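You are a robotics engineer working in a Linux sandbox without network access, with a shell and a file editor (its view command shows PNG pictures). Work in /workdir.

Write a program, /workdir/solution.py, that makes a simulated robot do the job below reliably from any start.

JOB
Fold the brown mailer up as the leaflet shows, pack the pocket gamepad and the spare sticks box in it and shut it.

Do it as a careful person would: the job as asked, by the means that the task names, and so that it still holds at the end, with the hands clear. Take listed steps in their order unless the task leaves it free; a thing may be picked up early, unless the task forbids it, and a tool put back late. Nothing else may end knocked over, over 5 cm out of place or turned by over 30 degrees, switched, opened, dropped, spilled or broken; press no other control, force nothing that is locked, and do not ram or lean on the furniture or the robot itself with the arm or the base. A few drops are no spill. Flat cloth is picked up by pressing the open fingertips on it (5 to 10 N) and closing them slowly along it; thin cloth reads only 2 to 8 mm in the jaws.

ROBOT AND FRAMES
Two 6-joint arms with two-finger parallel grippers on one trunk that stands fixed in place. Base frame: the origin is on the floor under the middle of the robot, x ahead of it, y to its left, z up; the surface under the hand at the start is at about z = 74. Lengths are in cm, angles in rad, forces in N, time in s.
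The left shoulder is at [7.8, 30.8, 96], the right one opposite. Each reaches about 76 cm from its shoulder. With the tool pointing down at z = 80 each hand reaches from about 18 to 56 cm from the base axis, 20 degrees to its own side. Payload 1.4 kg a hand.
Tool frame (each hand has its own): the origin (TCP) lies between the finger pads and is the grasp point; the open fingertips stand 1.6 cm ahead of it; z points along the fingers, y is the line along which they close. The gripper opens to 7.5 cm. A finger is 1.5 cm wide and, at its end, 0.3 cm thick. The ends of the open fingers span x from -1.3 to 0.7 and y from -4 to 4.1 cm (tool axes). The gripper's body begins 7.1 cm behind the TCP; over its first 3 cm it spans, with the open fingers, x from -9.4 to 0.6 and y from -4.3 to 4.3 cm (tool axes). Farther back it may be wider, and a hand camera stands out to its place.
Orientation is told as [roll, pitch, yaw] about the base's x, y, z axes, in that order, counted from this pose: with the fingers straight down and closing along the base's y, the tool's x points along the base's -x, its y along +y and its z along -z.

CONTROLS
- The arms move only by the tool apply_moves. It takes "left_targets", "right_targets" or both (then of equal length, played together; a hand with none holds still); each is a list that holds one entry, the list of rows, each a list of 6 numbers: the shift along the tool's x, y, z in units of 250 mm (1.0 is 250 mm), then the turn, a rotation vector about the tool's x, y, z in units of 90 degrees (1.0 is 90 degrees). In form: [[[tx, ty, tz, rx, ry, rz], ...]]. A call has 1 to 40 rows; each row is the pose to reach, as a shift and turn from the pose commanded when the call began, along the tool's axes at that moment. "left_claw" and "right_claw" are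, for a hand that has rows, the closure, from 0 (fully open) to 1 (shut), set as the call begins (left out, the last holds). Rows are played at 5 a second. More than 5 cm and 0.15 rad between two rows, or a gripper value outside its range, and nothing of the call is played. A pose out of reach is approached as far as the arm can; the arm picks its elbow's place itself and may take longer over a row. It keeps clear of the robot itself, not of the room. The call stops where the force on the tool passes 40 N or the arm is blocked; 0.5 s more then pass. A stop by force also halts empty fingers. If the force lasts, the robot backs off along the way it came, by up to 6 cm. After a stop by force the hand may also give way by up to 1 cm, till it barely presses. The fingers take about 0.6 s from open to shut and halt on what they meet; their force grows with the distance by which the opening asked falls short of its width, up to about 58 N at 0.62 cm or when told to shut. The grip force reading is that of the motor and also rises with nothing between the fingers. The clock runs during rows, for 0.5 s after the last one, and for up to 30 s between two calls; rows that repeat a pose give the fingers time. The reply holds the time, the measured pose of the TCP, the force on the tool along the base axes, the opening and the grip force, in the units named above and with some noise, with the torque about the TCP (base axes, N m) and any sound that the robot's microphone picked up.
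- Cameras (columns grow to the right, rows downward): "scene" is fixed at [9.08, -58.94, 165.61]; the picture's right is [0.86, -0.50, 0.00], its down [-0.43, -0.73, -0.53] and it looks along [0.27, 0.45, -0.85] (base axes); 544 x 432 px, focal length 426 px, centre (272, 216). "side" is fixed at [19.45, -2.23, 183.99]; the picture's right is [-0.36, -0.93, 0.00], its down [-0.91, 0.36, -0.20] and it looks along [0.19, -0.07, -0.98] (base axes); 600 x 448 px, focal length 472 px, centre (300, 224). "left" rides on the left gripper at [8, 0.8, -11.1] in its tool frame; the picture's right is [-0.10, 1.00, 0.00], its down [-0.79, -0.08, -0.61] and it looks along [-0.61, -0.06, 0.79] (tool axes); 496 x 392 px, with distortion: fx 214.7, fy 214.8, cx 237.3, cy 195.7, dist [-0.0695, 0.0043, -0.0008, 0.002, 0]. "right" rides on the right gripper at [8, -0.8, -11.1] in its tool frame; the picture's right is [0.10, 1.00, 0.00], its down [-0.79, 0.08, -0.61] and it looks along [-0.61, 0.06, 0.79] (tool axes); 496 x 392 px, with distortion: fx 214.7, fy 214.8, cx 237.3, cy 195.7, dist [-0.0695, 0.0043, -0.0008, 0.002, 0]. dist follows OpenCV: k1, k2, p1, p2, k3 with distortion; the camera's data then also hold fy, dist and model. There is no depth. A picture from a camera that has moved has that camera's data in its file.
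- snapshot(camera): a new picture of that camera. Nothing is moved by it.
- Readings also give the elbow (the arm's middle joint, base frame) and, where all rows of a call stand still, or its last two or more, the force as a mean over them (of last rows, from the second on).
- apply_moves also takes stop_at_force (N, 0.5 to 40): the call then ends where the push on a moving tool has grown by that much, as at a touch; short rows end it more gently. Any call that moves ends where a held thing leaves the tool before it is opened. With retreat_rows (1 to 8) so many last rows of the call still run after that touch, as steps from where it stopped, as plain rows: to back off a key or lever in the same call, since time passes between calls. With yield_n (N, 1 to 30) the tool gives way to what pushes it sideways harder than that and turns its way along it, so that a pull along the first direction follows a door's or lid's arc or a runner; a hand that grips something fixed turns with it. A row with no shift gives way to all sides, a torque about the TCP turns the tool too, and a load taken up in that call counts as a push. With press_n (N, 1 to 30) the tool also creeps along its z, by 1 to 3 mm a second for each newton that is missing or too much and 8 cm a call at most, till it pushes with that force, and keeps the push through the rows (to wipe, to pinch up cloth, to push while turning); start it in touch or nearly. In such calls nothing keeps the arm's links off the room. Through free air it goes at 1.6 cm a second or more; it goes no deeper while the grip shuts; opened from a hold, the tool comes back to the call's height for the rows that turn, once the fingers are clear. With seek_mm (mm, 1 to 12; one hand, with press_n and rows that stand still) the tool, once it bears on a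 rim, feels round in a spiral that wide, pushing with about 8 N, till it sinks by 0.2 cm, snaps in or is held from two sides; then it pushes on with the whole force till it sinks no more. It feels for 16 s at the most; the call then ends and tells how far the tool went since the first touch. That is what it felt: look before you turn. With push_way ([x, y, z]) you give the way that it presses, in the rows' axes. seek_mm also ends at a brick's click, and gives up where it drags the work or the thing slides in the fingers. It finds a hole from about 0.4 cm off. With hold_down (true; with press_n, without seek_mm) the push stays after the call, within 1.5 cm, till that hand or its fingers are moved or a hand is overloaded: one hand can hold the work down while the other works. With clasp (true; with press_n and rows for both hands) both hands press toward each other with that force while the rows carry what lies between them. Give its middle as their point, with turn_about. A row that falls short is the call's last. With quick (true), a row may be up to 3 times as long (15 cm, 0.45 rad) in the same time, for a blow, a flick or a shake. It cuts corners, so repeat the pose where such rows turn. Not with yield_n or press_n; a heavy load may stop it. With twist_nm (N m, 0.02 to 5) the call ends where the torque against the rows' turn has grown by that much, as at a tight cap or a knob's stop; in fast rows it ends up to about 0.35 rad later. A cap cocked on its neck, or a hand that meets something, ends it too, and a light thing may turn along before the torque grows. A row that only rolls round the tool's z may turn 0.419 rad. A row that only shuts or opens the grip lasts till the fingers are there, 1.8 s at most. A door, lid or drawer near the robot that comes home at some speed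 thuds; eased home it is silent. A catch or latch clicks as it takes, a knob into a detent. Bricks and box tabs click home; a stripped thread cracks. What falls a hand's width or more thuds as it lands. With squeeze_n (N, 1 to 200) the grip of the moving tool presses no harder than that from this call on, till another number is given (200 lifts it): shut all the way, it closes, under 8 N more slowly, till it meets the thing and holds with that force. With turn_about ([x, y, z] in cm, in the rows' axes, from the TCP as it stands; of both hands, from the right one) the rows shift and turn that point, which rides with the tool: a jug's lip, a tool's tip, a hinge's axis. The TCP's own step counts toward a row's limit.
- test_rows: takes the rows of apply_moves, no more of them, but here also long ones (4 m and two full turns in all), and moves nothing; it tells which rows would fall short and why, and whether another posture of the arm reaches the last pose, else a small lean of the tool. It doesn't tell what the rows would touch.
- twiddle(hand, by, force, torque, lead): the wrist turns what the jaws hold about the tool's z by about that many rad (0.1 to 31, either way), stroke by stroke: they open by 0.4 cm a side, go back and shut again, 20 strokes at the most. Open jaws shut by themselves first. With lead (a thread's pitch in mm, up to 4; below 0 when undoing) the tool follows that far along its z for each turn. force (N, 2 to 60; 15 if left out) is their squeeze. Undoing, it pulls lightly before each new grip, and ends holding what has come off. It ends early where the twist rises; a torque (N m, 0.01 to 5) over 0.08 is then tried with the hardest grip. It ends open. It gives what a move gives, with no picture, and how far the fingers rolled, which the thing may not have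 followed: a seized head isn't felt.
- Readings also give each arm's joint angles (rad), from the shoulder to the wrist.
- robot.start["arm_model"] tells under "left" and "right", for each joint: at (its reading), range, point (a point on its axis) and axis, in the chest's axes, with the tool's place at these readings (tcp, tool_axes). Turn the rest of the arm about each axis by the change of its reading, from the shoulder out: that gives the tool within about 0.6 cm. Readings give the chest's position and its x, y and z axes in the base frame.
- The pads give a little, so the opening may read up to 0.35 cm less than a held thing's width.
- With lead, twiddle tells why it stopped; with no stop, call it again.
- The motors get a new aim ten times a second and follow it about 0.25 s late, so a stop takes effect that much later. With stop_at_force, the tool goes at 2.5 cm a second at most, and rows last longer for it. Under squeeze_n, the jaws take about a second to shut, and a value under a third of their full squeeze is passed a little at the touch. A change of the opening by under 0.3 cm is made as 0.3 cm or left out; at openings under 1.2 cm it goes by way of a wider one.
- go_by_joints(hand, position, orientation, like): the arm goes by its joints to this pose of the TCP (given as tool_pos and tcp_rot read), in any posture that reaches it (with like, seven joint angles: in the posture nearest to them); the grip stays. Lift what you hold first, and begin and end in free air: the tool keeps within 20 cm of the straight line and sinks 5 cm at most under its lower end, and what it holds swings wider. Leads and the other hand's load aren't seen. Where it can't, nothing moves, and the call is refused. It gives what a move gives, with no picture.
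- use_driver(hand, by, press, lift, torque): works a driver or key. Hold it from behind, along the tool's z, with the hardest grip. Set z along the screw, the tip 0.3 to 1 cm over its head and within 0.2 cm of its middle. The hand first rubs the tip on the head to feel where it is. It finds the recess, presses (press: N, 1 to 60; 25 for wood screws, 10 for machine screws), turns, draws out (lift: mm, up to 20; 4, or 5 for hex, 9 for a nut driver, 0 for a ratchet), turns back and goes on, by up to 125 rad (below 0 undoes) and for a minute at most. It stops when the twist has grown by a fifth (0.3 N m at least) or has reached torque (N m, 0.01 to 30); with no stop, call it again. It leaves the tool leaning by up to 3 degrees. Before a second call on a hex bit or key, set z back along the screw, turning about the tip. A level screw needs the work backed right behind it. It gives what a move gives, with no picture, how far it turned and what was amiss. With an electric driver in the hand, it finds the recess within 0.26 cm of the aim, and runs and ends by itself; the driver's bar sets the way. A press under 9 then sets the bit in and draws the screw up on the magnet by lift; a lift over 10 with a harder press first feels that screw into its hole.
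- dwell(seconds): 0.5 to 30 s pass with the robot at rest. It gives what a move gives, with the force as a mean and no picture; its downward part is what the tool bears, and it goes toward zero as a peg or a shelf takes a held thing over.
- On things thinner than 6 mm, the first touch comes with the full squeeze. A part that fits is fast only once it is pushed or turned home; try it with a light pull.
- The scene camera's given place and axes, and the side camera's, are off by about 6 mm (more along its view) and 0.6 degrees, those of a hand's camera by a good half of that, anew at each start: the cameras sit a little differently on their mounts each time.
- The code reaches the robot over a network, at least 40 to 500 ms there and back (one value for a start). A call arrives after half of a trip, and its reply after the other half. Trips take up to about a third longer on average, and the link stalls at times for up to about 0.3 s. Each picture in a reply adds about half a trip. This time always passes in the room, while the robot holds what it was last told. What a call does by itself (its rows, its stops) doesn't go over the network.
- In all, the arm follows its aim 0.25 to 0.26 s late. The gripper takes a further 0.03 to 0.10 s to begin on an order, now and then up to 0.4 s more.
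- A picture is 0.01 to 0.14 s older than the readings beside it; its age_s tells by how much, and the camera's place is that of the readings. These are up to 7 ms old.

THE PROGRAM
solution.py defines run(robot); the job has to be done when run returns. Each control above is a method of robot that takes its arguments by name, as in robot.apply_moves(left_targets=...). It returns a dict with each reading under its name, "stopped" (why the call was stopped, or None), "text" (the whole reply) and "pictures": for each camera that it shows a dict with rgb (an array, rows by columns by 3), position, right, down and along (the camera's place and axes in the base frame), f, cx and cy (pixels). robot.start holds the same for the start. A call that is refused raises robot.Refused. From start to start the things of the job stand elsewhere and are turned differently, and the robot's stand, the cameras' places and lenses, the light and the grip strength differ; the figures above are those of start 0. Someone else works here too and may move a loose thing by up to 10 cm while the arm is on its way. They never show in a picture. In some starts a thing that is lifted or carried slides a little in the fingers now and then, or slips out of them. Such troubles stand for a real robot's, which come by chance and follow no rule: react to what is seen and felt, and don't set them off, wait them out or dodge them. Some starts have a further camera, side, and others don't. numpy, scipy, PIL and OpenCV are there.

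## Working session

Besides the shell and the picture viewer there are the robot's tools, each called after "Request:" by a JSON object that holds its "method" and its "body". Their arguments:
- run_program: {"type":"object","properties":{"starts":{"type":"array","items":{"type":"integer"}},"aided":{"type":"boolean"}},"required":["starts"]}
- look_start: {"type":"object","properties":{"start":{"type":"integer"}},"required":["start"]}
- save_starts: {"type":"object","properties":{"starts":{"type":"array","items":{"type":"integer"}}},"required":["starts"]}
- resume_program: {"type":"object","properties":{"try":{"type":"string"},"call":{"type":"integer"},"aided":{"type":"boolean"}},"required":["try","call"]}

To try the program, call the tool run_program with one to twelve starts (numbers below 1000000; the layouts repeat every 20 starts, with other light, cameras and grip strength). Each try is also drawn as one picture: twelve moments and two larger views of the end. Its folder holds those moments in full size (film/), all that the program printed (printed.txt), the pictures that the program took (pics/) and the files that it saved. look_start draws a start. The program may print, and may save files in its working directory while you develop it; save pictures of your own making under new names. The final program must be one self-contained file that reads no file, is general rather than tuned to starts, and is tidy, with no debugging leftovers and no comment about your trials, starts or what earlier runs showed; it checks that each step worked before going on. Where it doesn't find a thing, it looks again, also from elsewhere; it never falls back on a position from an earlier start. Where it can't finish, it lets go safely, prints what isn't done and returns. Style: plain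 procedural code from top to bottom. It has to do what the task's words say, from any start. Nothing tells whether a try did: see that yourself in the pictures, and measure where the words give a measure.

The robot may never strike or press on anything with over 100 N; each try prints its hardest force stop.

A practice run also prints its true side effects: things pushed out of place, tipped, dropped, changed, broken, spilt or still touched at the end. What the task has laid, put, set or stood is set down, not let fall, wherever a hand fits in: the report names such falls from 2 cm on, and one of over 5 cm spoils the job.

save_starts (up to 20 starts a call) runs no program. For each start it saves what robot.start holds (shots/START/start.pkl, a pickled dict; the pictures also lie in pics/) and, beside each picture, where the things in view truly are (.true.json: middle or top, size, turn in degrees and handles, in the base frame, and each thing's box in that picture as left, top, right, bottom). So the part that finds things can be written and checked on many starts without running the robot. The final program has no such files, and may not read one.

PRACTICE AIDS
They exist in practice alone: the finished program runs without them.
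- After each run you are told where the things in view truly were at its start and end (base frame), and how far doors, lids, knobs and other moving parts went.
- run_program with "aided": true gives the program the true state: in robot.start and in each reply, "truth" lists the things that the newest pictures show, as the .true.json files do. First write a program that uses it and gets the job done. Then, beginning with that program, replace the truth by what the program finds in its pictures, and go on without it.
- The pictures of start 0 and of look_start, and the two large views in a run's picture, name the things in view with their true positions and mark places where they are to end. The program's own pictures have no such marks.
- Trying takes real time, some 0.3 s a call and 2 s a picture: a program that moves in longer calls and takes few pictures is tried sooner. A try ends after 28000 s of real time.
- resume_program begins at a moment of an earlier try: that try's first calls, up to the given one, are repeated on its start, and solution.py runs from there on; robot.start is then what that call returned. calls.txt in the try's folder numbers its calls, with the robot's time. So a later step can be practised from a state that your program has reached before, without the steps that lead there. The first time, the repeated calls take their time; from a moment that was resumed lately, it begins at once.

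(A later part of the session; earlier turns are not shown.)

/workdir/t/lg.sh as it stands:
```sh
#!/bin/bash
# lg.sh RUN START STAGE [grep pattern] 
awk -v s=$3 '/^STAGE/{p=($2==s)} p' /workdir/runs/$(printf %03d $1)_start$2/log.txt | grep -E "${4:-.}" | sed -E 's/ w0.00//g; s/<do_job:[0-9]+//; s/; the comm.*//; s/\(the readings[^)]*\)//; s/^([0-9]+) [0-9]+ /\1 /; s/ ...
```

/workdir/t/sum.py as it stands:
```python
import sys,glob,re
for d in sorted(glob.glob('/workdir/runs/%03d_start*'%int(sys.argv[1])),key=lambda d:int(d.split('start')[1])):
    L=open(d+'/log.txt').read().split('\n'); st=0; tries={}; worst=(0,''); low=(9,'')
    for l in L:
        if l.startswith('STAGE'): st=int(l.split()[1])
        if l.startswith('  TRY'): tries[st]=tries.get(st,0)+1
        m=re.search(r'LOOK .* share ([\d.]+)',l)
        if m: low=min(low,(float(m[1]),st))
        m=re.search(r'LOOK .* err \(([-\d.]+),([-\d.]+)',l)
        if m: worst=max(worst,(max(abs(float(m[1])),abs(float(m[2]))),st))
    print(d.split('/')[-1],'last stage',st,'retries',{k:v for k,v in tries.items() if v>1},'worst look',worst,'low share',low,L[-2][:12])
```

Request:
{"method": "run_program", "body": {"starts": [5,6,8,17,0,16,2,9], "aided": true}}

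```text
start 5: the program ran to its end; ended at 607 s after 357 calls; force stops 1, the hardest at 40 N; side effects: none; picture: runs/073_start5/film.png
truly, at the start (base frame, cm): brown mailer middle [34.6, -3.9, 74.1], turned -81.0 degrees; pocket gamepad middle [52.9, 24.1, 74.8], turned 139.0 degrees; brown mailer inside top [35.0, -3.8, 74.3], turned -81.0 degrees; spare sticks box middle [51.3, -30.2, 75.0], turned -90.0 degrees; battery cell middle [51.3, -49.4, 74.9], turned -90.0 degrees; brown mailer left inner wall middle [31.7, 15.8, 74.1], turned to 0.0 degrees (shut 90.0, open 0.0); brown mailer right inner wall middle [37.6, -23.6, 74.1], turned to 0.0 degrees (shut 90.0, open 0.0); battery cell middle [55.3, -49.4, 74.9], turned -90.0 degrees; brown mailer left wall top middle [32.2, 12.4, 74.1], turned to 0.0 degrees (shut 90.0, open 0.0); brown mailer right wall top middle [37.1, -20.2, 74.1], turned to 0.0 degrees (shut 90.0, open 0.0); inner parts tray middle [56.5, -49.4, 74.4], turned -90.0 degrees; brown mailer right front ear middle [27.8, -17.0, 74.1], turned to -0.0 degrees (shut 90.0, open 0.0); lower shell middle [53.0, -67.0, 75.8], turned -90.0 degrees; speaker middle [58.7, -49.4, 74.9], turned -90.0 degrees; brown mailer right outer wall middle [36.6, -16.7, 74.1], turned to -0.0 degrees (shut 90.0, open 0.0); brown mailer left outer wall middle [32.7, 9.0, 74.1], turned to -0.0 degrees (shut 90.0, open 0.0)
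truly, at the end (base frame, cm): brown mailer middle [38.5, -3.8, 74.1], turned -88.0 degrees; pocket gamepad middle [52.9, 24.1, 74.8], turned 139.0 degrees; brown mailer inside top [38.9, -3.8, 74.3], turned -88.0 degrees; spare sticks box middle [51.3, -30.2, 75.0], turned -90.0 degrees; brown mailer left inner wall middle [37.8, 16.1, 74.2], turned to 0.4 degrees (shut 90.0, open 0.0); brown mailer right inner wall middle [39.3, -23.7, 74.2], turned to -0.1 degrees (shut 90.0, open 0.0); brown mailer left wall top middle [37.9, 12.6, 74.2], turned to -0.4 degrees (shut 90.0, open 0.0); brown mailer left front ear middle [31.7, 7.9, 77.1], turned to -6.5 degrees (shut 90.0, open 0.0); brown mailer right wall top middle [39.2, -20.3, 74.2], turned to 0.3 degrees (shut 90.0, open 0.0); brown mailer right front ear middle [32.6, -16.1, 77.1], turned to -6.5 degrees (shut 90.0, open 0.0); brown mailer left outer wall middle [38.1, 9.1, 74.2], turned to 0.0 degrees (shut 90.0, open 0.0); brown mailer right outer wall middle [39.0, -16.8, 74.2], turned to 0.0 degrees (shut 90.0, open 0.0); brown mailer left back ear middle [46.3, 8.4, 75.8], turned to 0.0 degrees (shut 90.0, open 0.0); brown mailer right back ear middle [47.2, -15.5, 75.8], turned to -0.3 degrees (shut 90.0, open 0.0); brown mailer left lid wing middle [53.8, 7.7, 80.5], turned to 0.0 degrees (shut 90.0, open 0.0); brown mailer right lid wing middle [54.6, -14.3, 80.4], turned to -0.7 degrees (shut 90.0, open 0.0)
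truly, parts that move: brown mailer left inner wall turns from 90 (shut) to 0 (open) degrees: 0 at the start, -0.1 to 0.9 on the way, 0.4 at the end; brown mailer right inner wall turns from 90 (shut) to 0 (open) degrees: 0 at the start, -0.1 to 0 on the way, -0.1 at the end; brown mailer left wall top turns from 90 (shut) to 0 (open) degrees: 0 at the start, -0.8 to 0.4 on the way, -0.4 at the end; brown mailer right wall top turns from 90 (shut) to 0 (open) degrees: 0 at the start, 0 to 0.4 on the way, 0.3 at the end; brown mailer right front ear turns from 90 (shut) to 0 (open) degrees: -0 at the start, -21.5 to 1.2 on the way, -6.5 at the end; brown mailer right outer wall turns from 90 (shut) to 0 (open) degrees: -0 at the start, -0 to 1.3 on the way, 0 at the end; brown mailer left outer wall turns from 90 (shut) to 0 (open) degrees: -0 at the start, -0.1 to 1 on the way, 0 at the end; brown mailer left front ear turns from 90 (shut) to 0 (open) degrees: -0 at the start, -21.5 to 1 on the way, -6.5 at the end
stage 3 bring the mailer within reach took 2
raise the lid: out of reach, approached as far as the arm can: row 8 (row 8: the arm would meet the robot's body; short by 0.4 cm and 0.017 rad); trying again
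stage 5 raise the lid took 2
stage 8 re-placed
fold the front wall up: stopped in row 16 (left hand): the force on the tool passed its limit at 40 N (the readings are from after the stop); the commanded pose is now the measured one; trying again
stage 8 re-placed
stage 8 fold the front wall up took 4
fold the back wall up: the right hand can't reach [ 60. -12.  87.]; trying again
fold the back wall up: the right hand can't reach [ 60. -12.  87.]; trying again
fold the back wall up: the right hand can't reach [ 60. -12.  88.]; trying again
stage 9 re-placed
fold the back wall up: stopped in row 11 (right hand): the arm was blocked; the commanded pose is now the measured one; trying again
fold the back wall up: the right hand can't reach [ 60. -13.  85.]; trying again
The job isn't done: couldn't fold the back wall up

start 6: the program ran to its end; ended at 836 s after 470 calls; force stops 1, the hardest at 40 N; side effects: none; picture: runs/073_start6/film.png
truly, at the start (base frame, cm): brown mailer middle [35.6, -0.5, 74.1], turned -103.0 degrees; pocket gamepad middle [49.4, 23.7, 74.8], turned -87.0 degrees; brown mailer inside top [36.0, -0.6, 74.3], turned -103.0 degrees; spare sticks box middle [54.7, -34.4, 75.0], turned -104.0 degrees; battery cell middle [51.3, -49.4, 74.9], turned -90.0 degrees; battery cell middle [55.3, -49.4, 74.9], turned -90.0 degrees; lower shell middle [53.0, -67.0, 75.8], turned -90.0 degrees; inner parts tray middle [56.5, -49.4, 74.4], turned -90.0 degrees; speaker middle [58.7, -49.4, 74.9], turned -90.0 degrees; rumble motor middle [62.1, -52.0, 75.4], turned -90.0 degrees; rumble motor middle [62.1, -46.8, 75.4], turned -90.0 degrees; brown mailer left inner wall middle [40.0, 18.9, 74.1], turned to 0.0 degrees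 (shut 90.0, open 0.0); direction pad middle [51.7, -81.9, 75.4], turned -90.0 degrees; brown mailer left wall top middle [39.2, 15.6, 74.1], turned to 0.0 degrees (shut 90.0, open 0.0); brown mailer left front ear middle [29.8, 13.2, 74.1], turned to -0.0 degrees (shut 90.0, open 0.0); brown mailer right inner wall middle [31.1, -19.9, 74.1], turned to 0.0 degrees (shut 90.0, open 0.0)
truly, at the end (base frame, cm): brown mailer middle [38.9, -4.2, 74.1], turned -82.0 degrees; pocket gamepad middle [40.2, -3.3, 75.1], turned -81.0 degrees; brown mailer inside top [39.3, -4.2, 74.3], turned -82.0 degrees; spare sticks box middle [40.0, -4.5, 76.9], turned -81.0 degrees; brown mailer right wall top middle [40.2, -13.7, 80.5], turned to 81.7 degrees (shut 90.0, open 0.0); brown mailer left wall top middle [37.6, 5.2, 80.5], turned to 81.8 degrees (shut 90.0, open 0.0); brown mailer right outer wall middle [40.2, -14.0, 77.3], turned to 89.6 degrees (shut 90.0, open 0.0); brown mailer right front ear middle [37.0, -14.1, 77.2], turned to 89.5 degrees (shut 90.0, open 0.0); brown mailer right inner wall middle [40.1, -13.3, 77.4], turned to 97.6 degrees (shut 90.0, open 0.0); brown mailer right lid wing middle [40.2, -12.8, 77.9], turned to 91.2 degrees (shut 90.0, open 0.0); brown mailer left outer wall middle [37.5, 5.5, 77.3], turned to 89.6 degrees (shut 90.0, open 0.0); brown mailer left front ear middle [34.4, 4.7, 77.2], turned to 89.5 degrees (shut 90.0, open 0.0); brown mailer right back ear middle [43.2, -13.2, 77.1], turned to 89.5 degrees (shut 90.0, open 0.0); brown mailer left inner wall middle [37.6, 4.8, 77.4], turned to 97.5 degrees (shut 90.0, open 0.0); brown mailer left lid wing middle [37.8, 4.4, 77.9], turned to 90.9 degrees (shut 90.0, open 0.0);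 brown mailer left back ear middle [40.6, 5.6, 77.1], turned to 89.5 degrees (shut 90.0, open 0.0)
truly, parts that move: brown mailer left inner wall turns from 90 (shut) to 0 (open) degrees: 0 at the start, 0 to 111.1 on the way, 97.5 at the end; brown mailer left wall top turns from 90 (shut) to 0 (open) degrees: 0 at the start, -0.9 to 97.8 on the way, 81.8 at the end; brown mailer left front ear turns from 90 (shut) to 0 (open) degrees: -0 at the start, -38 to 149.4 on the way, 89.5 at the end; brown mailer right inner wall turns from 90 (shut) to 0 (open) degrees: 0 at the start, 0 to 110.1 on the way, 97.6 at the end; brown mailer left outer wall turns from 90 (shut) to 0 (open) degrees: -0 at the start, -0.1 to 91.4 on the way, 89.6 at the end; brown mailer front wall turns from 90 (shut) to 0 (open) degrees: 0 at the start, 0 to 149.7 on the way, 89.3 at the end; brown mailer left back ear turns from 90 (shut) to 0 (open) degrees: 0 at the start, -6.7 to 150.3 on the way, 89.5 at the end; brown mailer back wall turns from 90 (shut) to 0 (open) degrees: -0 at the start, -0 to 92.5 on the way, 91.1 at the end
stage 3 bring the mailer within reach took 2
stage 6 bring the mailer within reach took 2
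stage 8 re-placed
stage 8 fold the front wall up took 2
fold the lid's right wing: stopped in row 3 (left hand): the force on the tool passed its limit at 40 N (the readings are from after the stop); the commanded pose is now the measured one; trying again
The mailer is folded, packed and shut.

start 8: the program ran to its end; ended at 814 s after 459 calls; force stops 0; side effects: none; picture: runs/073_start8/film.png
truly, at the start (base frame, cm): brown mailer middle [30.5, -8.3, 74.1], turned -78.0 degrees; pocket gamepad middle [45.3, 20.2, 74.8], turned 141.0 degrees; brown mailer inside top [30.9, -8.3, 74.3], turned -78.0 degrees; spare sticks box middle [45.1, -37.2, 75.0], turned -70.0 degrees; battery cell middle [46.3, -54.4, 74.9], turned -90.0 degrees; brown mailer left inner wall middle [26.2, 11.1, 74.1], turned to 0.0 degrees (shut 90.0, open 0.0); brown mailer right inner wall middle [34.8, -27.8, 74.1], turned to 0.0 degrees (shut 90.0, open 0.0); battery cell middle [50.3, -54.4, 74.9], turned -90.0 degrees; brown mailer left wall top middle [27.0, 7.8, 74.1], turned to 0.0 degrees (shut 90.0, open 0.0); brown mailer right wall top middle [34.0, -24.4, 74.1], turned to 0.0 degrees (shut 90.0, open 0.0); brown mailer right front ear middle [24.6, -21.9, 74.1], turned to -0.0 degrees (shut 90.0, open 0.0); inner parts tray middle [51.5, -54.4, 74.4], turned -90.0 degrees; speaker middle [53.7, -54.4, 74.9], turned -90.0 degrees; duster middle [60.5, 20.7, 76.1], its own corners [[57.4, 17.1, 74.1], [64.0, 11.8, 74.1], [55.4, 15.6, 74.1], [67.3, 24.4, 74.1]], 18% lying open; brown mailer right outer wall middle [33.3, -21.0, 74.1], turned to -0.0 degrees (shut 90.0, open 0.0); brown mailer left back ear middle [36.4, 5.2, 74.1], turned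 to 0.0 degrees (shut 90.0, open 0.0)
truly, at the end (base frame, cm): brown mailer middle [39.6, -5.6, 74.1], turned -91.0 degrees; pocket gamepad middle [41.3, -5.4, 75.1], turned 90.0 degrees; brown mailer inside top [40.0, -5.6, 74.3], turned -91.0 degrees; spare sticks box middle [40.6, -6.7, 76.9], turned -89.0 degrees; brown mailer left wall top middle [39.7, 3.9, 80.5], turned to 82.2 degrees (shut 90.0, open 0.0); brown mailer right wall top middle [39.5, -15.1, 80.5], turned to 81.4 degrees (shut 90.0, open 0.0); brown mailer left outer wall middle [39.7, 4.2, 77.3], turned to 89.6 degrees (shut 90.0, open 0.0); brown mailer left front ear middle [36.6, 3.9, 77.2], turned to 89.5 degrees (shut 90.0, open 0.0); brown mailer left inner wall middle [39.7, 3.5, 77.4], turned to 97.1 degrees (shut 90.0, open 0.0); brown mailer left lid wing middle [39.8, 3.0, 77.9], turned to 91.5 degrees (shut 90.0, open 0.0); brown mailer right outer wall middle [39.5, -15.5, 77.3], turned to 89.6 degrees (shut 90.0, open 0.0); brown mailer left back ear middle [42.8, 3.9, 77.1], turned to 89.5 degrees (shut 90.0, open 0.0); brown mailer right inner wall middle [39.5, -14.8, 77.5], turned to 97.9 degrees (shut 90.0, open 0.0); brown mailer right front ear middle [36.3, -15.1, 77.2], turned to 89.5 degrees (shut 90.0, open 0.0); brown mailer right lid wing middle [39.6, -14.3, 77.9], turned to 91.0 degrees (shut 90.0, open 0.0); brown mailer right back ear middle [42.6, -15.2, 77.1], turned to 89.5 degrees (shut 90.0, open 0.0)
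truly, parts that move: brown mailer left inner wall turns from 90 (shut) to 0 (open) degrees: 0 at the start, 0 to 110.2 on the way, 97.1 at the end; brown mailer right inner wall turns from 90 (shut) to 0 (open) degrees: 0 at the start, 0 to 108.7 on the way, 97.9 at the end; brown mailer left wall top turns from 90 (shut) to 0 (open) degrees: 0 at the start, -0.8 to 98.1 on the way, 82.2 at the end; brown mailer right wall top turns from 90 (shut) to 0 (open) degrees: 0 at the start, 0 to 99.4 on the way, 81.4 at the end; brown mailer right front ear turns from 90 (shut) to 0 (open) degrees: -0 at the start, -33.5 to 148.1 on the way, 89.5 at the end; brown mailer right outer wall turns from 90 (shut) to 0 (open) degrees: -0 at the start, -0 to 90.4 on the way, 89.6 at the end; brown mailer left back ear turns from 90 (shut) to 0 (open) degrees: 0 at the start, -6.3 to 155.1 on the way, 89.5 at the end; brown mailer left outer wall turns from 90 (shut) to 0 (open) degrees: -0 at the start, -0 to 90.5 on the way, 89.6 at the end
raise the lid: out of reach, approached as far as the arm can: row 8 (row 8: the arm would meet the robot's body; short by 1.4 cm and 0.052 rad); trying again
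raise the lid: out of reach, approached as far as the arm can: row 8 (row 8: the arm would meet the robot's body; short by 2.1 cm and 0.07 rad); trying again
stage 5 raise the lid took 3
stage 6 bring the mailer within reach took 2
The mailer is folded, packed and shut.

start 17: the program ran to its end; ended at 1041 s after 578 calls; force stops 0; side effects: none; picture: runs/073_start17/film.png
truly, at the start (base frame, cm): brown mailer middle [28.5, 13.4, 74.1], turned -89.0 degrees; pocket gamepad middle [48.2, 31.8, 74.8], turned 142.0 degrees; brown mailer inside top [28.9, 13.4, 74.3], turned -89.0 degrees; spare sticks box middle [47.9, -12.1, 75.0], turned -92.0 degrees; brown mailer left inner wall middle [28.2, 33.4, 74.1], turned to 0.0 degrees (shut 90.0, open 0.0); brown mailer left back ear middle [37.0, 25.6, 74.1], turned to 0.0 degrees (shut 90.0, open 0.0); brown mailer left wall top middle [28.3, 29.9, 74.1], turned to 0.0 degrees (shut 90.0, open 0.0); brown mailer left outer wall middle [28.3, 26.4, 74.1], turned to -0.0 degrees (shut 90.0, open 0.0); brown mailer left lid wing middle [45.8, 24.7, 74.1], turned to 0.0 degrees (shut 90.0, open 0.0); battery cell middle [46.3, -34.4, 74.9], turned -90.0 degrees; brown mailer left front ear middle [19.7, 25.3, 74.1], turned to -0.0 degrees (shut 90.0, open 0.0); battery cell middle [50.3, -34.4, 74.9], turned -90.0 degrees; brown mailer back wall middle [37.3, 13.6, 74.1], turned to -0.0 degrees (shut 90.0, open 0.0); lower shell middle [48.0, -52.0, 75.8], turned -90.0 degrees; inner parts tray middle [51.5, -34.4, 74.4], turned -90.0 degrees; brown mailer lid middle [46.0, 13.7, 74.1], turned to -0.0 degrees (shut 90.0, open 0.0)
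truly, at the end (base frame, cm): brown mailer middle [38.6, 6.5, 74.2], turned -91.0 degrees; pocket gamepad middle [40.0, 7.2, 75.1], turned 90.0 degrees; brown mailer inside top [39.0, 6.5, 74.3], turned -91.0 degrees; spare sticks box middle [40.3, 5.6, 77.0], turned -92.0 degrees; brown mailer right lid wing middle [41.3, -2.2, 85.8], turned to 91.2 degrees (shut 90.0, open 0.0); brown mailer left lid wing middle [41.5, 15.1, 85.7], turned to 91.3 degrees (shut 90.0, open 0.0); brown mailer right wall top middle [38.5, -3.0, 80.5], turned to 81.1 degrees (shut 90.0, open 0.0); brown mailer left wall top middle [38.7, 16.0, 80.4], turned to 94.9 degrees (shut 90.0, open 0.0); brown mailer right outer wall middle [38.5, -3.4, 77.3], turned to 89.6 degrees (shut 90.0, open 0.0); brown mailer right front ear middle [35.4, -3.0, 77.2], turned to 89.5 degrees (shut 90.0, open 0.0); brown mailer left outer wall middle [38.7, 16.3, 77.3], turned to 89.6 degrees (shut 90.0, open 0.0); brown mailer right inner wall middle [38.5, -2.7, 77.5], turned to 98.2 degrees (shut 90.0, open 0.0); brown mailer left front ear middle [35.6, 16.0, 77.2], turned to 89.5 degrees (shut 90.0, open 0.0); brown mailer left inner wall middle [38.7, 15.6, 77.3], turned to 84.7 degrees (shut 90.0, open 0.0); brown mailer right back ear middle [41.6, -3.1, 77.1], turned to 89.5 degrees (shut 90.0, open 0.0); brown mailer left back ear middle [41.8, 15.9, 77.1], turned to 89.5 degrees (shut 90.0, open 0.0)
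truly, parts that move: brown mailer left inner wall turns from 90 (shut) to 0 (open) degrees: 0 at the start, 0 to 110.3 on the way, 84.7 at the end; brown mailer left back ear turns from 90 (shut) to 0 (open) degrees: 0 at the start, -0.8 to 152.7 on the way, 89.5 at the end; brown mailer left wall top turns from 90 (shut) to 0 (open) degrees: 0 at the start, 0 to 98.7 on the way, 94.9 at the end; brown mailer left outer wall turns from 90 (shut) to 0 (open) degrees: -0 at the start, -0 to 90.6 on the way, 89.6 at the end; brown mailer left lid wing turns from 90 (shut) to 0 (open) degrees: 0 at the start, -0.6 to 167.1 on the way, 91.3 at the end; brown mailer left front ear turns from 90 (shut) to 0 (open) degrees: -0 at the start, -28.4 to 148.5 on the way, 89.5 at the end; brown mailer back wall turns from 90 (shut) to 0 (open) degrees: -0 at the start, -0 to 94.6 on the way, 90.7 at the end; brown mailer lid turns from 90 (shut) to 0 (open) degrees: -0 at the start, -34.2 to 24.8 on the way, 4.4 at the end
shut the lid: the right hand can't reach [40.  3. 88.]; trying again
shut the lid: the right hand can't reach [40.  3. 88.]; trying again
shut the lid: the right hand can't reach [40.  3. 88.]; trying again
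shut the lid: the right hand can't reach [40.  3. 88.]; trying again
shut the lid: the right hand can't reach [40.  3. 88.]; trying again
shut the lid: the right hand can't reach [40.  3. 88.]; trying again
The job isn't done: couldn't shut the lid

start 0: the program ran to its end; ended at 337 s after 216 calls; force stops 1, the hardest at 40 N; side effects: none; picture: runs/073_start0/film.png
truly, at the start (base frame, cm): brown mailer middle [34.0, -6.4, 74.1], turned -78.0 degrees; pocket gamepad middle [46.7, 14.8, 74.8], turned -161.0 degrees; brown mailer inside top [34.4, -6.3, 74.3], turned -78.0 degrees; spare sticks box middle [49.3, -37.7, 75.0], turned -107.0 degrees; battery cell middle [46.3, -54.4, 74.9], turned -90.0 degrees; battery cell middle [50.3, -54.4, 74.9], turned -90.0 degrees; inner parts tray middle [51.5, -54.4, 74.4], turned -90.0 degrees; lower shell middle [48.0, -72.0, 75.8], turned -90.0 degrees; speaker middle [53.7, -54.4, 74.9], turned -90.0 degrees; brown mailer left inner wall middle [29.9, 13.1, 74.1], turned to 0.0 degrees (shut 90.0, open 0.0); rumble motor middle [57.1, -57.0, 75.4], turned -90.0 degrees; rumble motor middle [57.1, -51.8, 75.4], turned -90.0 degrees; brown mailer left wall top middle [30.6, 9.7, 74.1], turned to 0.0 degrees (shut 90.0, open 0.0); brown mailer right inner wall middle [38.1, -25.9, 74.1], turned to 0.0 degrees (shut 90.0, open 0.0); brown mailer left outer wall middle [31.3, 6.3, 74.1], turned to -0.0 degrees (shut 90.0, open 0.0); direction pad middle [46.7, -86.9, 75.4], turned -90.0 degrees
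truly, at the end (base frame, cm): brown mailer middle [27.9, -7.3, 74.9], turned -87.0 degrees; pocket gamepad middle [47.2, 24.1, 74.8], turned -177.0 degrees; brown mailer inside top [28.3, -7.3, 75.0], turned -87.0 degrees; spare sticks box middle [49.3, -37.7, 75.0], turned -107.0 degrees; brown mailer left inner wall middle [26.9, 12.6, 74.9], turned to -0.0 degrees (shut 90.0, open 0.0); brown mailer right inner wall middle [29.0, -27.2, 74.9], turned to -0.0 degrees (shut 90.0, open 0.0); brown mailer left wall top middle [27.0, 9.1, 74.9], turned to 0.3 degrees (shut 90.0, open 0.0); brown mailer right wall top middle [28.8, -23.8, 74.9], turned to 0.6 degrees (shut 90.0, open 0.0); brown mailer left outer wall middle [27.2, 5.7, 74.9], turned to 0.1 degrees (shut 90.0, open 0.0); brown mailer right outer wall middle [28.6, -20.3, 74.9], turned to 0.0 degrees (shut 90.0, open 0.0); brown mailer left back ear middle [35.9, 5.1, 74.2], turned to 0.0 degrees (shut 90.0, open 0.0); brown mailer right back ear middle [37.1, -18.8, 74.2], turned to -0.2 degrees (shut 90.0, open 0.0); brown mailer left front ear middle [18.7, 4.2, 76.0], turned to 0.0 degrees (shut 90.0, open 0.0); brown mailer right front ear middle [20.0, -19.7, 76.0], turned to 1.1 degrees (shut 90.0, open 0.0); brown mailer left lid wing middle [44.7, 4.6, 74.2], turned to 0.0 degrees (shut 90.0, open 0.0); brown mailer right lid wing middle [45.9, -17.4, 74.2], turned to 0.0 degrees (shut 90.0, open 0.0)
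truly, parts that move: brown mailer left inner wall turns from 90 (shut) to 0 (open) degrees: 0 at the start, 0 to 0 on the way, -0 at the end; brown mailer left wall top turns from 90 (shut) to 0 (open) degrees: 0 at the start, 0 to 0.3 on the way, 0.3 at the end; brown mailer right inner wall turns from 90 (shut) to 0 (open) degrees: 0 at the start, 0 to 0 on the way, -0 at the end; brown mailer left outer wall turns from 90 (shut) to 0 (open) degrees: -0 at the start, -0 to 0.2 on the way, 0.1 at the end; brown mailer left back ear turns from 90 (shut) to 0 (open) degrees: 0 at the start, 0 to 0 on the way, 0 at the end; brown mailer left front ear turns from 90 (shut) to 0 (open) degrees: -0 at the start, -0 to -0 on the way, 0 at the end; brown mailer left lid wing turns from 90 (shut) to 0 (open) degrees: 0 at the start, 0 to 0 on the way, 0 at the end; brown mailer back wall turns from 90 (shut) to 0 (open) degrees: -0 at the start, -0 to 7.9 on the way, 7.7 at the end
stage 3 bring the mailer within reach took 2
lift the back wall: stopped in row 19 (right hand): the force on the tool passed its limit at 40 N (the readings are from after the stop); the commanded pose is now the measured one; trying again
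raise the lid: out of reach, approached as far as the arm can: row 8 (row 8: the arm would meet the robot's body; short by 1.8 cm and 0.07 rad); trying again
raise the lid: out of reach, approached as far as the arm can: row 8 (row 8: the arm would meet the robot's body; short by 2.5 cm and 0.087 rad); trying again
raise the lid: out of reach, approached as far as the arm can: row 8 (row 8: the arm would meet the robot's body; short by 0.5 cm and 0.017 rad); trying again
raise the lid: out of reach, approached as far as the arm can: row 8 (row 8: the arm would meet the robot's body; short by 0.8 cm and 0.035 rad); trying again
stage 5 re-placed
raise the lid: out of reach, approached as far as the arm can: row 8 (row 8: the arm would meet the robot's body; short by 0.6 cm and 0.017 rad); trying again
raise the lid: out of reach, approached as far as the arm can: row 8 (row 8: the arm would meet the robot's body; short by 0.5 cm and 0.017 rad); trying again
The job isn't done: couldn't raise the lid

start 16: the program ran to its end; ended at 578 s after 402 calls; force stops 0; side effects: none; picture: runs/073_start16/film.png
truly, at the start (base frame, cm): brown mailer middle [42.1, 11.4, 74.1], turned -109.0 degrees; pocket gamepad middle [57.1, 39.0, 74.8], turned -34.0 degrees; brown mailer inside top [42.5, 11.3, 74.3], turned -109.0 degrees; spare sticks box middle [58.4, -20.0, 75.0], turned -87.0 degrees; battery cell middle [56.3, -39.4, 74.9], turned -90.0 degrees; battery cell middle [60.3, -39.4, 74.9], turned -90.0 degrees; brown mailer left front ear middle [37.9, 25.6, 74.1], turned to -0.0 degrees (shut 90.0, open 0.0); inner parts tray middle [61.5, -39.4, 74.4], turned -90.0 degrees; lower shell middle [58.1, -57.0, 75.8], turned -90.0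 degrees; speaker middle [63.7, -39.4, 74.9], turned -90.0 degrees; brown mailer right inner wall middle [35.5, -7.4, 74.1], turned to 0.0 degrees (shut 90.0, open 0.0); brown mailer left inner wall middle [48.7, 30.2, 74.1], turned to 0.0 degrees (shut 90.0, open 0.0); brown mailer left wall top middle [47.6, 27.0, 74.1], turned to 0.0 degrees (shut 90.0, open 0.0); rumble motor middle [67.1, -42.0, 75.4], turned -90.0 degrees; brown mailer left outer wall middle [46.4, 23.7, 74.1], turned to -0.0 degrees (shut 90.0, open 0.0); rumble motor middle [67.1, -36.8, 75.4], turned -90.0 degrees
truly, at the end (base frame, cm): brown mailer middle [38.5, 3.5, 74.1], turned -91.0 degrees; pocket gamepad middle [57.1, 39.0, 74.8], turned -34.0 degrees; brown mailer inside top [38.9, 3.5, 74.3], turned -91.0 degrees; spare sticks box middle [58.4, -20.0, 75.0], turned -87.0 degrees; brown mailer right lid wing middle [43.9, -7.7, 86.0], turned to 0.6 degrees (shut 90.0, open 0.0); brown mailer left lid wing middle [44.4, 14.4, 86.0], turned to 0.9 degrees (shut 90.0, open 0.0); brown mailer right wall top middle [38.3, -6.0, 80.5], turned to 81.0 degrees (shut 90.0, open 0.0); brown mailer left wall top middle [38.8, 13.0, 80.5], turned to 80.3 degrees (shut 90.0, open 0.0); brown mailer right outer wall middle [38.3, -6.4, 77.3], turned to 89.6 degrees (shut 90.0, open 0.0); brown mailer right inner wall middle [38.3, -5.7, 77.5], turned to 98.3 degrees (shut 90.0, open 0.0); brown mailer right front ear middle [35.1, -6.0, 77.2], turned to 89.5 degrees (shut 90.0, open 0.0); brown mailer left outer wall middle [38.8, 13.3, 77.3], turned to 89.6 degrees (shut 90.0, open 0.0); brown mailer right back ear middle [41.4, -6.1, 77.2], turned to 89.5 degrees (shut 90.0, open 0.0);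 brown mailer left front ear middle [35.6, 13.1, 77.2], turned to 89.5 degrees (shut 90.0, open 0.0); brown mailer left inner wall middle [38.8, 12.6, 77.5], turned to 99.0 degrees (shut 90.0, open 0.0); brown mailer left back ear middle [41.9, 12.9, 77.2], turned to 89.5 degrees (shut 90.0, open 0.0)
truly, parts that move: brown mailer left front ear turns from 90 (shut) to 0 (open) degrees: -0 at the start, -23.6 to 149.3 on the way, 89.5 at the end; brown mailer right inner wall turns from 90 (shut) to 0 (open) degrees: 0 at the start, 0 to 110.7 on the way, 98.3 at the end; brown mailer left inner wall turns from 90 (shut) to 0 (open) degrees: 0 at the start, 0 to 111.3 on the way, 99 at the end; brown mailer left wall top turns from 90 (shut) to 0 (open) degrees: 0 at the start, 0 to 92.8 on the way, 80.3 at the end; brown mailer left outer wall turns from 90 (shut) to 0 (open) degrees: -0 at the start, -0.1 to 90.5 on the way, 89.6 at the end; brown mailer right wall top turns from 90 (shut) to 0 (open) degrees: 0 at the start, -0.8 to 98.4 on the way, 81 at the end; brown mailer right outer wall turns from 90 (shut) to 0 (open) degrees: -0 at the start, -0.1 to 90.4 on the way, 89.6 at the end; brown mailer right front ear turns from 90 (shut) to 0 (open) degrees: -0 at the start, -23.6 to 148.2 on the way, 89.5 at the end
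stage 3 bring the mailer within reach took 2
stage 6 bring the mailer within reach took 2
pack the gamepad: the gamepad has gone; trying again
pack the gamepad: the gamepad has gone; trying again
pack the gamepad: the gamepad has gone; trying again
pack the gamepad: the gamepad has gone; trying again
pack the gamepad: the gamepad has gone; trying again
pack the gamepad: the gamepad has gone; trying again
The job isn't done: couldn't pack the gamepad

start 2: the program ran to its end; ended at 755 s after 421 calls; force stops 0; side effects: none; picture: runs/073_start2/film.png
truly, at the start (base frame, cm): brown mailer middle [27.3, 9.7, 74.1], turned -103.0 degrees; pocket gamepad middle [41.6, 34.6, 74.8], turned 82.0 degrees; brown mailer inside top [27.6, 9.6, 74.3], turned -103.0 degrees; spare sticks box middle [40.7, -21.1, 75.0], turned -69.0 degrees; brown mailer right outer wall middle [24.4, -3.0, 74.1], turned to -0.0 degrees (shut 90.0, open 0.0); brown mailer right wall top middle [23.7, -6.4, 74.1], turned to 0.0 degrees (shut 90.0, open 0.0); brown mailer right back ear middle [33.1, -3.9, 74.1], turned to 0.0 degrees (shut 90.0, open 0.0); brown mailer right inner wall middle [22.9, -9.7, 74.1], turned to 0.0 degrees (shut 90.0, open 0.0); brown mailer left wall top middle [30.8, 25.8, 74.1], turned to 0.0 degrees (shut 90.0, open 0.0); brown mailer left inner wall middle [31.6, 29.1, 74.1], turned to 0.0 degrees (shut 90.0, open 0.0); brown mailer left outer wall middle [30.1, 22.4, 74.1], turned to -0.0 degrees (shut 90.0, open 0.0); brown mailer right front ear middle [16.2, -0.1, 74.1], turned to -0.0 degrees (shut 90.0, open 0.0); brown mailer back wall middle [35.9, 7.8, 74.1], turned to -0.0 degrees (shut 90.0, open 0.0); brown mailer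 left front ear middle [21.4, 23.3, 74.1], turned to -0.0 degrees (shut 90.0, open 0.0); brown mailer right lid wing middle [41.9, -4.8, 74.1], turned to 0.0 degrees (shut 90.0, open 0.0); brown mailer left back ear middle [38.3, 19.5, 74.1], turned to 0.0 degrees (shut 90.0, open 0.0)
truly, at the end (base frame, cm): brown mailer middle [34.9, -1.1, 74.1], turned -81.0 degrees; pocket gamepad middle [36.3, -3.1, 75.1], turned 105.0 degrees; brown mailer inside top [35.3, -1.0, 74.3], turned -81.0 degrees; spare sticks box middle [38.5, -5.1, 76.9], turned -82.0 degrees; brown mailer left lid wing middle [39.1, 10.7, 86.0], turned to 0.6 degrees (shut 90.0, open 0.0); brown mailer left wall top middle [33.5, 8.3, 80.5], turned to 80.4 degrees (shut 90.0, open 0.0); brown mailer left outer wall middle [33.4, 8.6, 77.3], turned to 89.6 degrees (shut 90.0, open 0.0); brown mailer left back ear middle [36.6, 8.8, 77.2], turned to 89.5 degrees (shut 90.0, open 0.0); brown mailer left inner wall middle [33.5, 7.9, 77.5], turned to 98.9 degrees (shut 90.0, open 0.0); brown mailer left front ear middle [30.3, 7.8, 77.2], turned to 89.5 degrees (shut 90.0, open 0.0); brown mailer tuck flap middle [41.2, -0.1, 94.2], turned to -0.6 degrees (shut 90.0, open 0.0); brown mailer lid middle [40.8, -0.2, 85.9], turned to -1.2 degrees (shut 90.0, open 0.0); battery cell middle [41.3, -39.4, 74.9], turned -90.0 degrees; battery cell middle [45.3, -39.4, 74.9], turned -90.0 degrees; inner parts tray middle [46.5, -39.4, 74.4], turned -90.0 degrees; speaker middle [48.7, -39.4, 74.9], turned -90.0 degrees
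truly, parts that move: brown mailer right outer wall turns from 90 (shut) to 0 (open) degrees: -0 at the start, -0 to 90.4 on the way, 89.6 at the end; brown mailer right wall top turns from 90 (shut) to 0 (open) degrees: 0 at the start, -0.9 to 98.7 on the way, 93.8 at the end; brown mailer right back ear turns from 90 (shut) to 0 (open) degrees: 0 at the start, -5.2 to 155.9 on the way, 89.5 at the end; brown mailer right inner wall turns from 90 (shut) to 0 (open) degrees: 0 at the start, 0 to 110.4 on the way, 85.6 at the end; brown mailer left wall top turns from 90 (shut) to 0 (open) degrees: 0 at the start, 0 to 93.6 on the way, 80.4 at the end; brown mailer left inner wall turns from 90 (shut) to 0 (open) degrees: 0 at the start, 0 to 106.2 on the way, 98.9 at the end; brown mailer left outer wall turns from 90 (shut) to 0 (open) degrees: -0 at the start, -0 to 90.5 on the way, 89.6 at the end; brown mailer right front ear turns from 90 (shut) to 0 (open) degrees: -0 at the start, -24.1 to 148.7 on the way, 89.5 at the end
stage 3 bring the mailer within reach took 2
raise the lid: out of reach, approached as far as the arm can: row 8 (row 8: the arm would meet the robot's body; short by 0.4 cm and 0.017 rad); trying again
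stage 5 raise the lid took 2
stage 6 bring the mailer within reach took 2
stage 14 re-placed
fold the lid's left wing: out of reach, approached as far as the arm can: row 8 (row 8: the arm would meet the other arm; short by 2.9 cm and 0.07 rad); trying again
The job isn't done: the mailer can't be made out

start 9: the program ran to its end; ended at 336 s after 217 calls; force stops 0; side effects: none; picture: runs/073_start9/film.png
truly, at the start (base frame, cm): brown mailer middle [33.0, -2.5, 74.1], turned -67.0 degrees; pocket gamepad middle [54.3, 24.2, 74.8], turned 72.0 degrees; brown mailer inside top [33.3, -2.4, 74.3], turned -67.0 degrees; spare sticks box middle [53.6, -34.3, 75.0], turned -108.0 degrees; brown mailer left outer wall middle [27.9, 9.5, 74.1], turned to -0.0 degrees (shut 90.0, open 0.0); brown mailer left back ear middle [36.3, 11.9, 74.1], turned to 0.0 degrees (shut 90.0, open 0.0); brown mailer left wall top middle [26.6, 12.7, 74.1], turned to 0.0 degrees (shut 90.0, open 0.0); brown mailer left inner wall middle [25.2, 15.8, 74.1], turned to 0.0 degrees (shut 90.0, open 0.0); brown mailer back wall middle [41.1, 0.9, 74.1], turned to -0.0 degrees (shut 90.0, open 0.0); brown mailer left front ear middle [20.3, 5.2, 74.1], turned to -0.0 degrees (shut 90.0, open 0.0); brown mailer left lid wing middle [44.8, 14.4, 74.1], turned to 0.0 degrees (shut 90.0, open 0.0); brown mailer front wall middle [24.9, -5.9, 74.1], turned to 0.0 degrees (shut 90.0, open 0.0); brown mailer lid middle [49.0, 4.2, 74.1], turned to -0.0 degrees (shut 90.0, open 0.0); battery cell middle [51.3, -49.4, 74.9], turned -90.0 degrees; brown mailer right back ear middle [45.6, -10.2, 74.1], turned to 0.0 degrees (shut 90.0, open 0.0); brown mailer right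 outer wall middle [38.0, -14.5, 74.1], turned to -0.0 degrees (shut 90.0, open 0.0)
truly, at the end (base frame, cm): brown mailer middle [28.5, -6.1, 75.0], turned -87.0 degrees; pocket gamepad middle [54.3, 24.2, 74.8], turned 72.0 degrees; brown mailer inside top [28.9, -6.1, 75.1], turned -87.0 degrees; spare sticks box middle [53.6, -34.3, 75.0], turned -108.0 degrees; brown mailer left inner wall middle [27.5, 13.7, 75.0], turned to -0.0 degrees (shut 90.0, open 0.0); brown mailer right inner wall middle [29.5, -26.0, 75.0], turned to 0.0 degrees (shut 90.0, open 0.0); brown mailer left wall top middle [27.7, 10.3, 75.0], turned to 0.3 degrees (shut 90.0, open 0.0); brown mailer right wall top middle [29.4, -22.6, 75.0], turned to 0.5 degrees (shut 90.0, open 0.0); brown mailer left outer wall middle [27.9, 6.8, 75.0], turned to 0.1 degrees (shut 90.0, open 0.0); brown mailer right outer wall middle [29.2, -19.1, 75.0], turned to -0.0 degrees (shut 90.0, open 0.0); brown mailer left back ear middle [36.5, 6.3, 74.2], turned to 0.0 degrees (shut 90.0, open 0.0); brown mailer right back ear middle [37.7, -17.7, 74.2], turned to -0.2 degrees (shut 90.0, open 0.0); brown mailer left front ear middle [19.4, 5.4, 76.3], turned to 0.0 degrees (shut 90.0, open 0.0); brown mailer right front ear middle [20.6, -18.5, 76.4], turned to 0.9 degrees (shut 90.0, open 0.0); brown mailer left lid wing middle [45.4, 5.7, 74.2], turned to 0.0 degrees (shut 90.0, open 0.0); brown mailer right lid wing middle [46.5, -16.3, 74.2], turned to 0.1 degrees (shut 90.0, open 0.0)
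truly, parts that move: brown mailer left outer wall turns from 90 (shut) to 0 (open) degrees: -0 at the start, -0 to 0.2 on the way, 0.1 at the end; brown mailer left back ear turns from 90 (shut) to 0 (open) degrees: 0 at the start, 0 to 0 on the way, 0 at the end; brown mailer left wall top turns from 90 (shut) to 0 (open) degrees: 0 at the start, 0 to 0.3 on the way, 0.3 at the end; brown mailer left inner wall turns from 90 (shut) to 0 (open) degrees: 0 at the start, 0 to 0 on the way, -0 at the end; brown mailer back wall turns from 90 (shut) to 0 (open) degrees: -0 at the start, -0 to 33.1 on the way, 9.1 at the end; brown mailer left front ear turns from 90 (shut) to 0 (open) degrees: -0 at the start, -0 to -0 on the way, 0 at the end; brown mailer left lid wing turns from 90 (shut) to 0 (open) degrees: 0 at the start, 0 to 0 on the way, 0 at the end; brown mailer front wall turns from 90 (shut) to 0 (open) degrees: 0 at the start, 0 to 0.1 on the way, 0.1 at the end
stage 3 bring the mailer within reach took 2
stage 4 lift the back wall took 2
stage 5 re-placed
raise the lid: out of reach, approached as far as the arm can: row 8 (row 8: the arm would meet the robot's body; short by 2.6 cm and 0.087 rad); trying again
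raise the lid: out of reach, approached as far as the arm can: row 8 (row 8: the arm would meet the robot's body; short by 2.3 cm and 0.087 rad); trying again
raise the lid: out of reach, approached as far as the arm can: row 8 (row 8: the arm would meet the robot's body; short by 1.2 cm and 0.035 rad); trying again
raise the lid: out of reach, approached as far as the arm can: row 8 (row 8: the arm would meet the robot's body; short by 1.3 cm and 0.052 rad); trying again
stage 5 re-placed
raise the lid: out of reach, approached as far as the arm can: row 8 (row 8: the arm would meet the robot's body; short by 1.8 cm and 0.07 rad); trying again
raise the lid: out of reach, approached as far as the arm can: row 8 (row 8: the arm would meet the robot's body; short by 2.0 cm and 0.07 rad); trying again
The job isn't done: couldn't raise the lid
```

```bash
cd /workdir; python3 t/sum.py 73; t/lg.sh 73 9 5 | head -8;  t/lg.sh 73 5 5 "raise_back|LOOK" | tail -9; t/lg.sh 73 5 7 "crack:9[45]|LOOK"; t/lg.sh 73 5 8 "raise_front|LOOK|TRY|NEST" | grep -v travel | head -40
```

```text
073_start0 last stage 5 retries {3: 2, 5: 6} worst look (0.19, 5) low share (0.98, 1) END 336.7
073_start2 last stage 17 retries {3: 2, 5: 2, 6: 2} worst look (24.16, 17) low share (0.3, 17) END 755.1
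073_start5 last stage 9 retries {3: 2, 5: 2, 8: 4, 9: 6} worst look (0.21, 9) low share (0.98, 9) END 606.7
073_start6 last stage 20 retries {3: 2, 6: 2, 8: 2} worst look (0.52, 12) low share (0.82, 17) END 835.5
073_start8 last stage 20 retries {5: 3, 6: 2} worst look (0.46, 17) low share (0.8, 17) END 813.2
073_start9 last stage 5 retries {3: 2, 4: 2, 5: 6} worst look (0.26, 5) low share (0.99, 3) END 336.2
073_start16 last stage 15 retries {3: 2, 6: 2, 15: 6} worst look (0.85, 15) low share (0.94, 13) END 577.6
073_start17 last stage 20 retries {20: 6} worst look (0.58, 17) low share (0.78, 20) END 1040.6
STAGE 5 raise the lid call 98
 NESTED bring the mailer within reach (25.6,-3.3,-.2)
99 travel:705<slide:909 | l(.7,12.6,7.2) off(-.3,.1,-.1) F(-2,3,0) r(.7,-12.4,7.2) off(-.3,.1,-.1) F(0,-1,2) 
100 press_on:710<slide:910 BOX(25.7,-3.3,.0,5.0) err(-.1,0,-.2) | l(.8,12.5,1.1) off(-.2,.0,-.1) F(0,0,1) r(.6,-12.6,1.1) off(-.4,-.1,-.1) F(1,0,2) 
101 press_on:713<slide:910 BOX(25.6,-3.3,.0,.0) err(.0,0,-.2) | l(.8,12.5,.3) off(-.2,.0,.0) F(1,-2,10) r(.9,-12.7,.3) off(-.1,-.2,.0) F(0,1,11) 
102 slide:916<bring_to:1308 BOX(26.8,-3.3,.0,.0) err(-1.2,0,-.2) | l(2.1,12.8,.3) off(-.8,.3,.0) F(-5,1,9) r(2.3,-12.9,.3) off(-.6,-.3,.0) F(-4,0,8) 
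103 slide:916<bring_to:1308 | l(1.0,12.8,.3) off(-.6,.3,.0) F(-6,1,9) r(1.0,-13.0,.3) off(-.5,-.4,.0) F(-5,0,8) 
104 slide:924<bring_to:1308 | l(.8,12.4,.4) off(-.2,-.3,.1) F(4,-3,6) r(.8,-12.5,.4) off(-.1,.3,.1) F(4,1,7) 
106 press_on:710<raise_back:990 BOX(28.8,-4.5,4.0,2.0) err(.0,0,-.3) | l(-1.4,8.7,1.2) off(-.4,-.1,0) F(1,-1,2) 
107 press_on:713<raise_back:990 BOX(29.3,-5.1,3.0,.0) err(-.5,.6,.7) | l(-.8,8.3,.5) off(.2,-.5,.2) F(-1,1,22) 
108 raise_back:992 | r(23.7,-9.8,4.2) off(.1,-.1,.5) F(3,0,0) 
109 raise_back:994 | r(25.0,-9.4,1.6) off(2.6,.5,.9) F(5,1,0) 
110 raise_back:995 back=19 lid=2 wingR=2 | r(21.7,-10.1,2.7) off(.3,-.4,-1.3) F(2,-2,0) 
111 raise_back:996 BOX(28.9,-5.2,1.0,.0) err(.2,.2,2.7) back=93 lid=8 | r(3.6,-9.8,13.8) off(.1,-.1,-.7) F(7,0,0) 
113 raise_back:999 back=43 lid=1 | r(17.6,-9.8,14.5) off(-.5,-.1,-.9) F(-2,0,-2) 
114 lift_off:722<raise_back:1000 | l(-.6,9.0,5.4) off(.6,.2,.1) F(0,0,-3) 
 LOOK [26, 27] share 0.99 box (29.0,-5.3,1.0) err (-.00,.03,.04) back=45/42 floor=0/-99
130 travel:705<crack:944 | r(-6.8,-4.8,6.8) off(-.8,.2,-.4) F(-2,-3,1) w7.49 
131 press_on:710<crack:945 | r(-6.5,-4.6,.8) off(-.5,.4,-.3) F(0,1,2) w7.49 
132 press_on:713<crack:945 | r(-6.0,-5.9,.1) off(.1,-.9,-.1) F(-2,0,29) w7.49 
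133 crack:952 | r(-5.9,-5.8,.3) off(.1,-.8,.2) F(3,1,25) w7.49 
134 crack:953 | r(-5.9,-5.6,.3) off(.0,-.6,.2) F(-5,-1,23) w7.27 
135 crack:958 BOX(37.4,-3.6,1.0,.0) err(-.2,-.1,.1) front=10 | r(-3.6,-5.4,-.6) off(1.8,-.3,-.8) F(-6,0,16) w2.92 
 LOOK [30, 31] share 0.99 box (38.0,-3.5,1.9) err (-.05,-.15,-.14) back=41/38 front=12/10
 TRY 1
144 press_on:710<raise_front:1012 | l(2.3,3.8,1.1) off(-.2,-.2,-.1) F(1,1,2) 
145 press_on:713<raise_front:1012 | l(2.6,3.6,.7) off(.1,-.4,.4) F(-3,0,23) 
146 raise_front:1013 | r(-13.9,-2.8,2.0) off(-.3,-.2,-.2) F(0,0,2) 
147 raise_front:1015 | r(-12.2,-2.6,.6) off(.3,.0,0) F(-2,0,1) 
148 raise_front:1017 BOX(38.8,-3.6,5.0,.0) err(-.8,.1,-3.1) | r(.0,-3.1,3.0) off(2.6,-.5,-.3) F(-2,-1,1) 
149 raise_front:1018 | r(1.0,-4.1,1.2) off(3.1,-1.4,-1.5) F(-2,0,1) 
150 raise_front:1019 | r(-8.0,-2.6,11.1) off(.4,.0,.2) F(0,-0,-2) 
151 lift_off:722<raise_front:1020 | l(3.0,3.7,9.1) off(.1,0,-.2) F(2,-1,-2) 
 LOOK [32, 33] share 0.99 box (38.9,-3.6,4.9) err (.06,.09,-.14) back=41/39 front=10/10
 TRY 2
158 press_on:710<raise_front:1012 | l(2.1,3.8,1.2) off(-.4,-.2,0) F(0,0,3) 
159 press_on:713<raise_front:1012 BOX(39.2,-3.9,5.0,.0) err(-.3,.3,-.1) | l(2.6,3.7,.5) off(.2,-.3,.2) F(0,0,23) 
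160 raise_front:1013 | r(-13.6,-2.7,2.1) off(-.1,-.1,-.1) F(0,0,2) 
161 raise_front:1015 | r(-12.5,-2.5,.5) off(.1,.1,-.1) F(-2,0,1) 
162 raise_front:1017 BOX(39.6,-4.0,7.0,.0) err(-.7,.4,-2.1) | r(-.2,-3.1,3.1) off(2.3,-.3,-.3) F(-3,-1,1) 
163 raise_front:1018 | r(.8,-4.2,1.2) off(3.0,-1.3,-1.5) F(-1,-1,1) 
164 raise_front:1019 | r(-8.3,-2.4,11.0) off(.1,.2,.1) F(-2,-1,-2) 
165 lift_off:722<raise_front:1020 | l(2.9,3.9,9.0) off(.0,.2,-.3) F(2,-2,-2) 
 LOOK [34, 35] share 0.99 box (39.7,-4.0,7.1) err (.03,.01,.11) back=41/39 front=8/10
 NESTED bring the mailer within reach (39.7,-4.0,7.1)
 LOOK [36, 37] share 0.99 box (38.3,-3.4,2.5) err (.01,-.02,.46) back=40/39 front=10/10
 TRY 3
187 press_on:710<raise_front:1012 | l(2.3,3.8,1.1) off(-.2,-.2,-.1) F(2,0,2) 
188 press_on:713<raise_front:1012 | l(2.3,3.8,.5) off(-.1,-.2,.2) F(-3,1,24) 
189 raise_front:1013 | r(-13.8,-2.7,2.2) off(-.3,-.1,.0) F(0,-1,3) 
190 raise_front:1015 | r(-12.2,-2.6,.5) off(.3,.1,-.1) F(-2,-2,1) 
191 raise_front:1017 BOX(40.8,-3.7,14.0,.0) err(-2.5,.3,-11.5) back=40 front=15 | r(-8.9,-4.8,3.5) off(.0,.0,.0) F(0,0,0) stopped in row 16 (left hand): the force on the tool passed its limit at 40 N 
 LOOK [38, 39] share 0.99 box (40.7,-3.8,14.3) err (-.02,-.09,.28) back=43/40 front=16/15
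 NESTED bring the mailer within reach (40.7,-3.8,14.3)
 LOOK [40, 41] share 0.99 box (38.8,-3.4,4.0) err (-.01,-.01,-.01) back=40/38 front=16/15
 LOOK [42, 43] share 0.99 box (38.4,-3.4,2.1) err (.04,-.00,.08) back=40/38 front=15/15
 TRY 4
231 press_on:710<raise_front:1012 | l(2.6,4.2,1.2) off(.1,.2,0) F(0,1,1) 
232 press_on:713<raise_front:1012 | l(2.6,3.7,.5) off(.1,-.3,.2) F(1,3,27) 
233 raise_front:1013 | r(-13.8,-2.5,2.1) off(-.3,.1,-.1) F(1,0,2) 
234 raise_front:1015 | r(-12.2,-2.8,.6) off(.3,-.2,0) F(-2,0,2) 
235 raise_front:1017 BOX(39.2,-3.8,5.0,.0) err(-.8,.4,-2.9) front=135 | r(-2.4,-3.1,3.2) off(.1,-.5,-.2) F(-8,-2,7) 
236 raise_front:1018 front=144 frontL=-22 frontR=-22 | r(-2.0,-3.1,2.8) off(.0,-.5,.1) F(-9,-1,12) 
237 raise_front:1019 front=81 frontL=-7 frontR=-7 | r(-8.1,-2.8,11.0) off(.3,-.2,.2) F(0,0,-3) 
```

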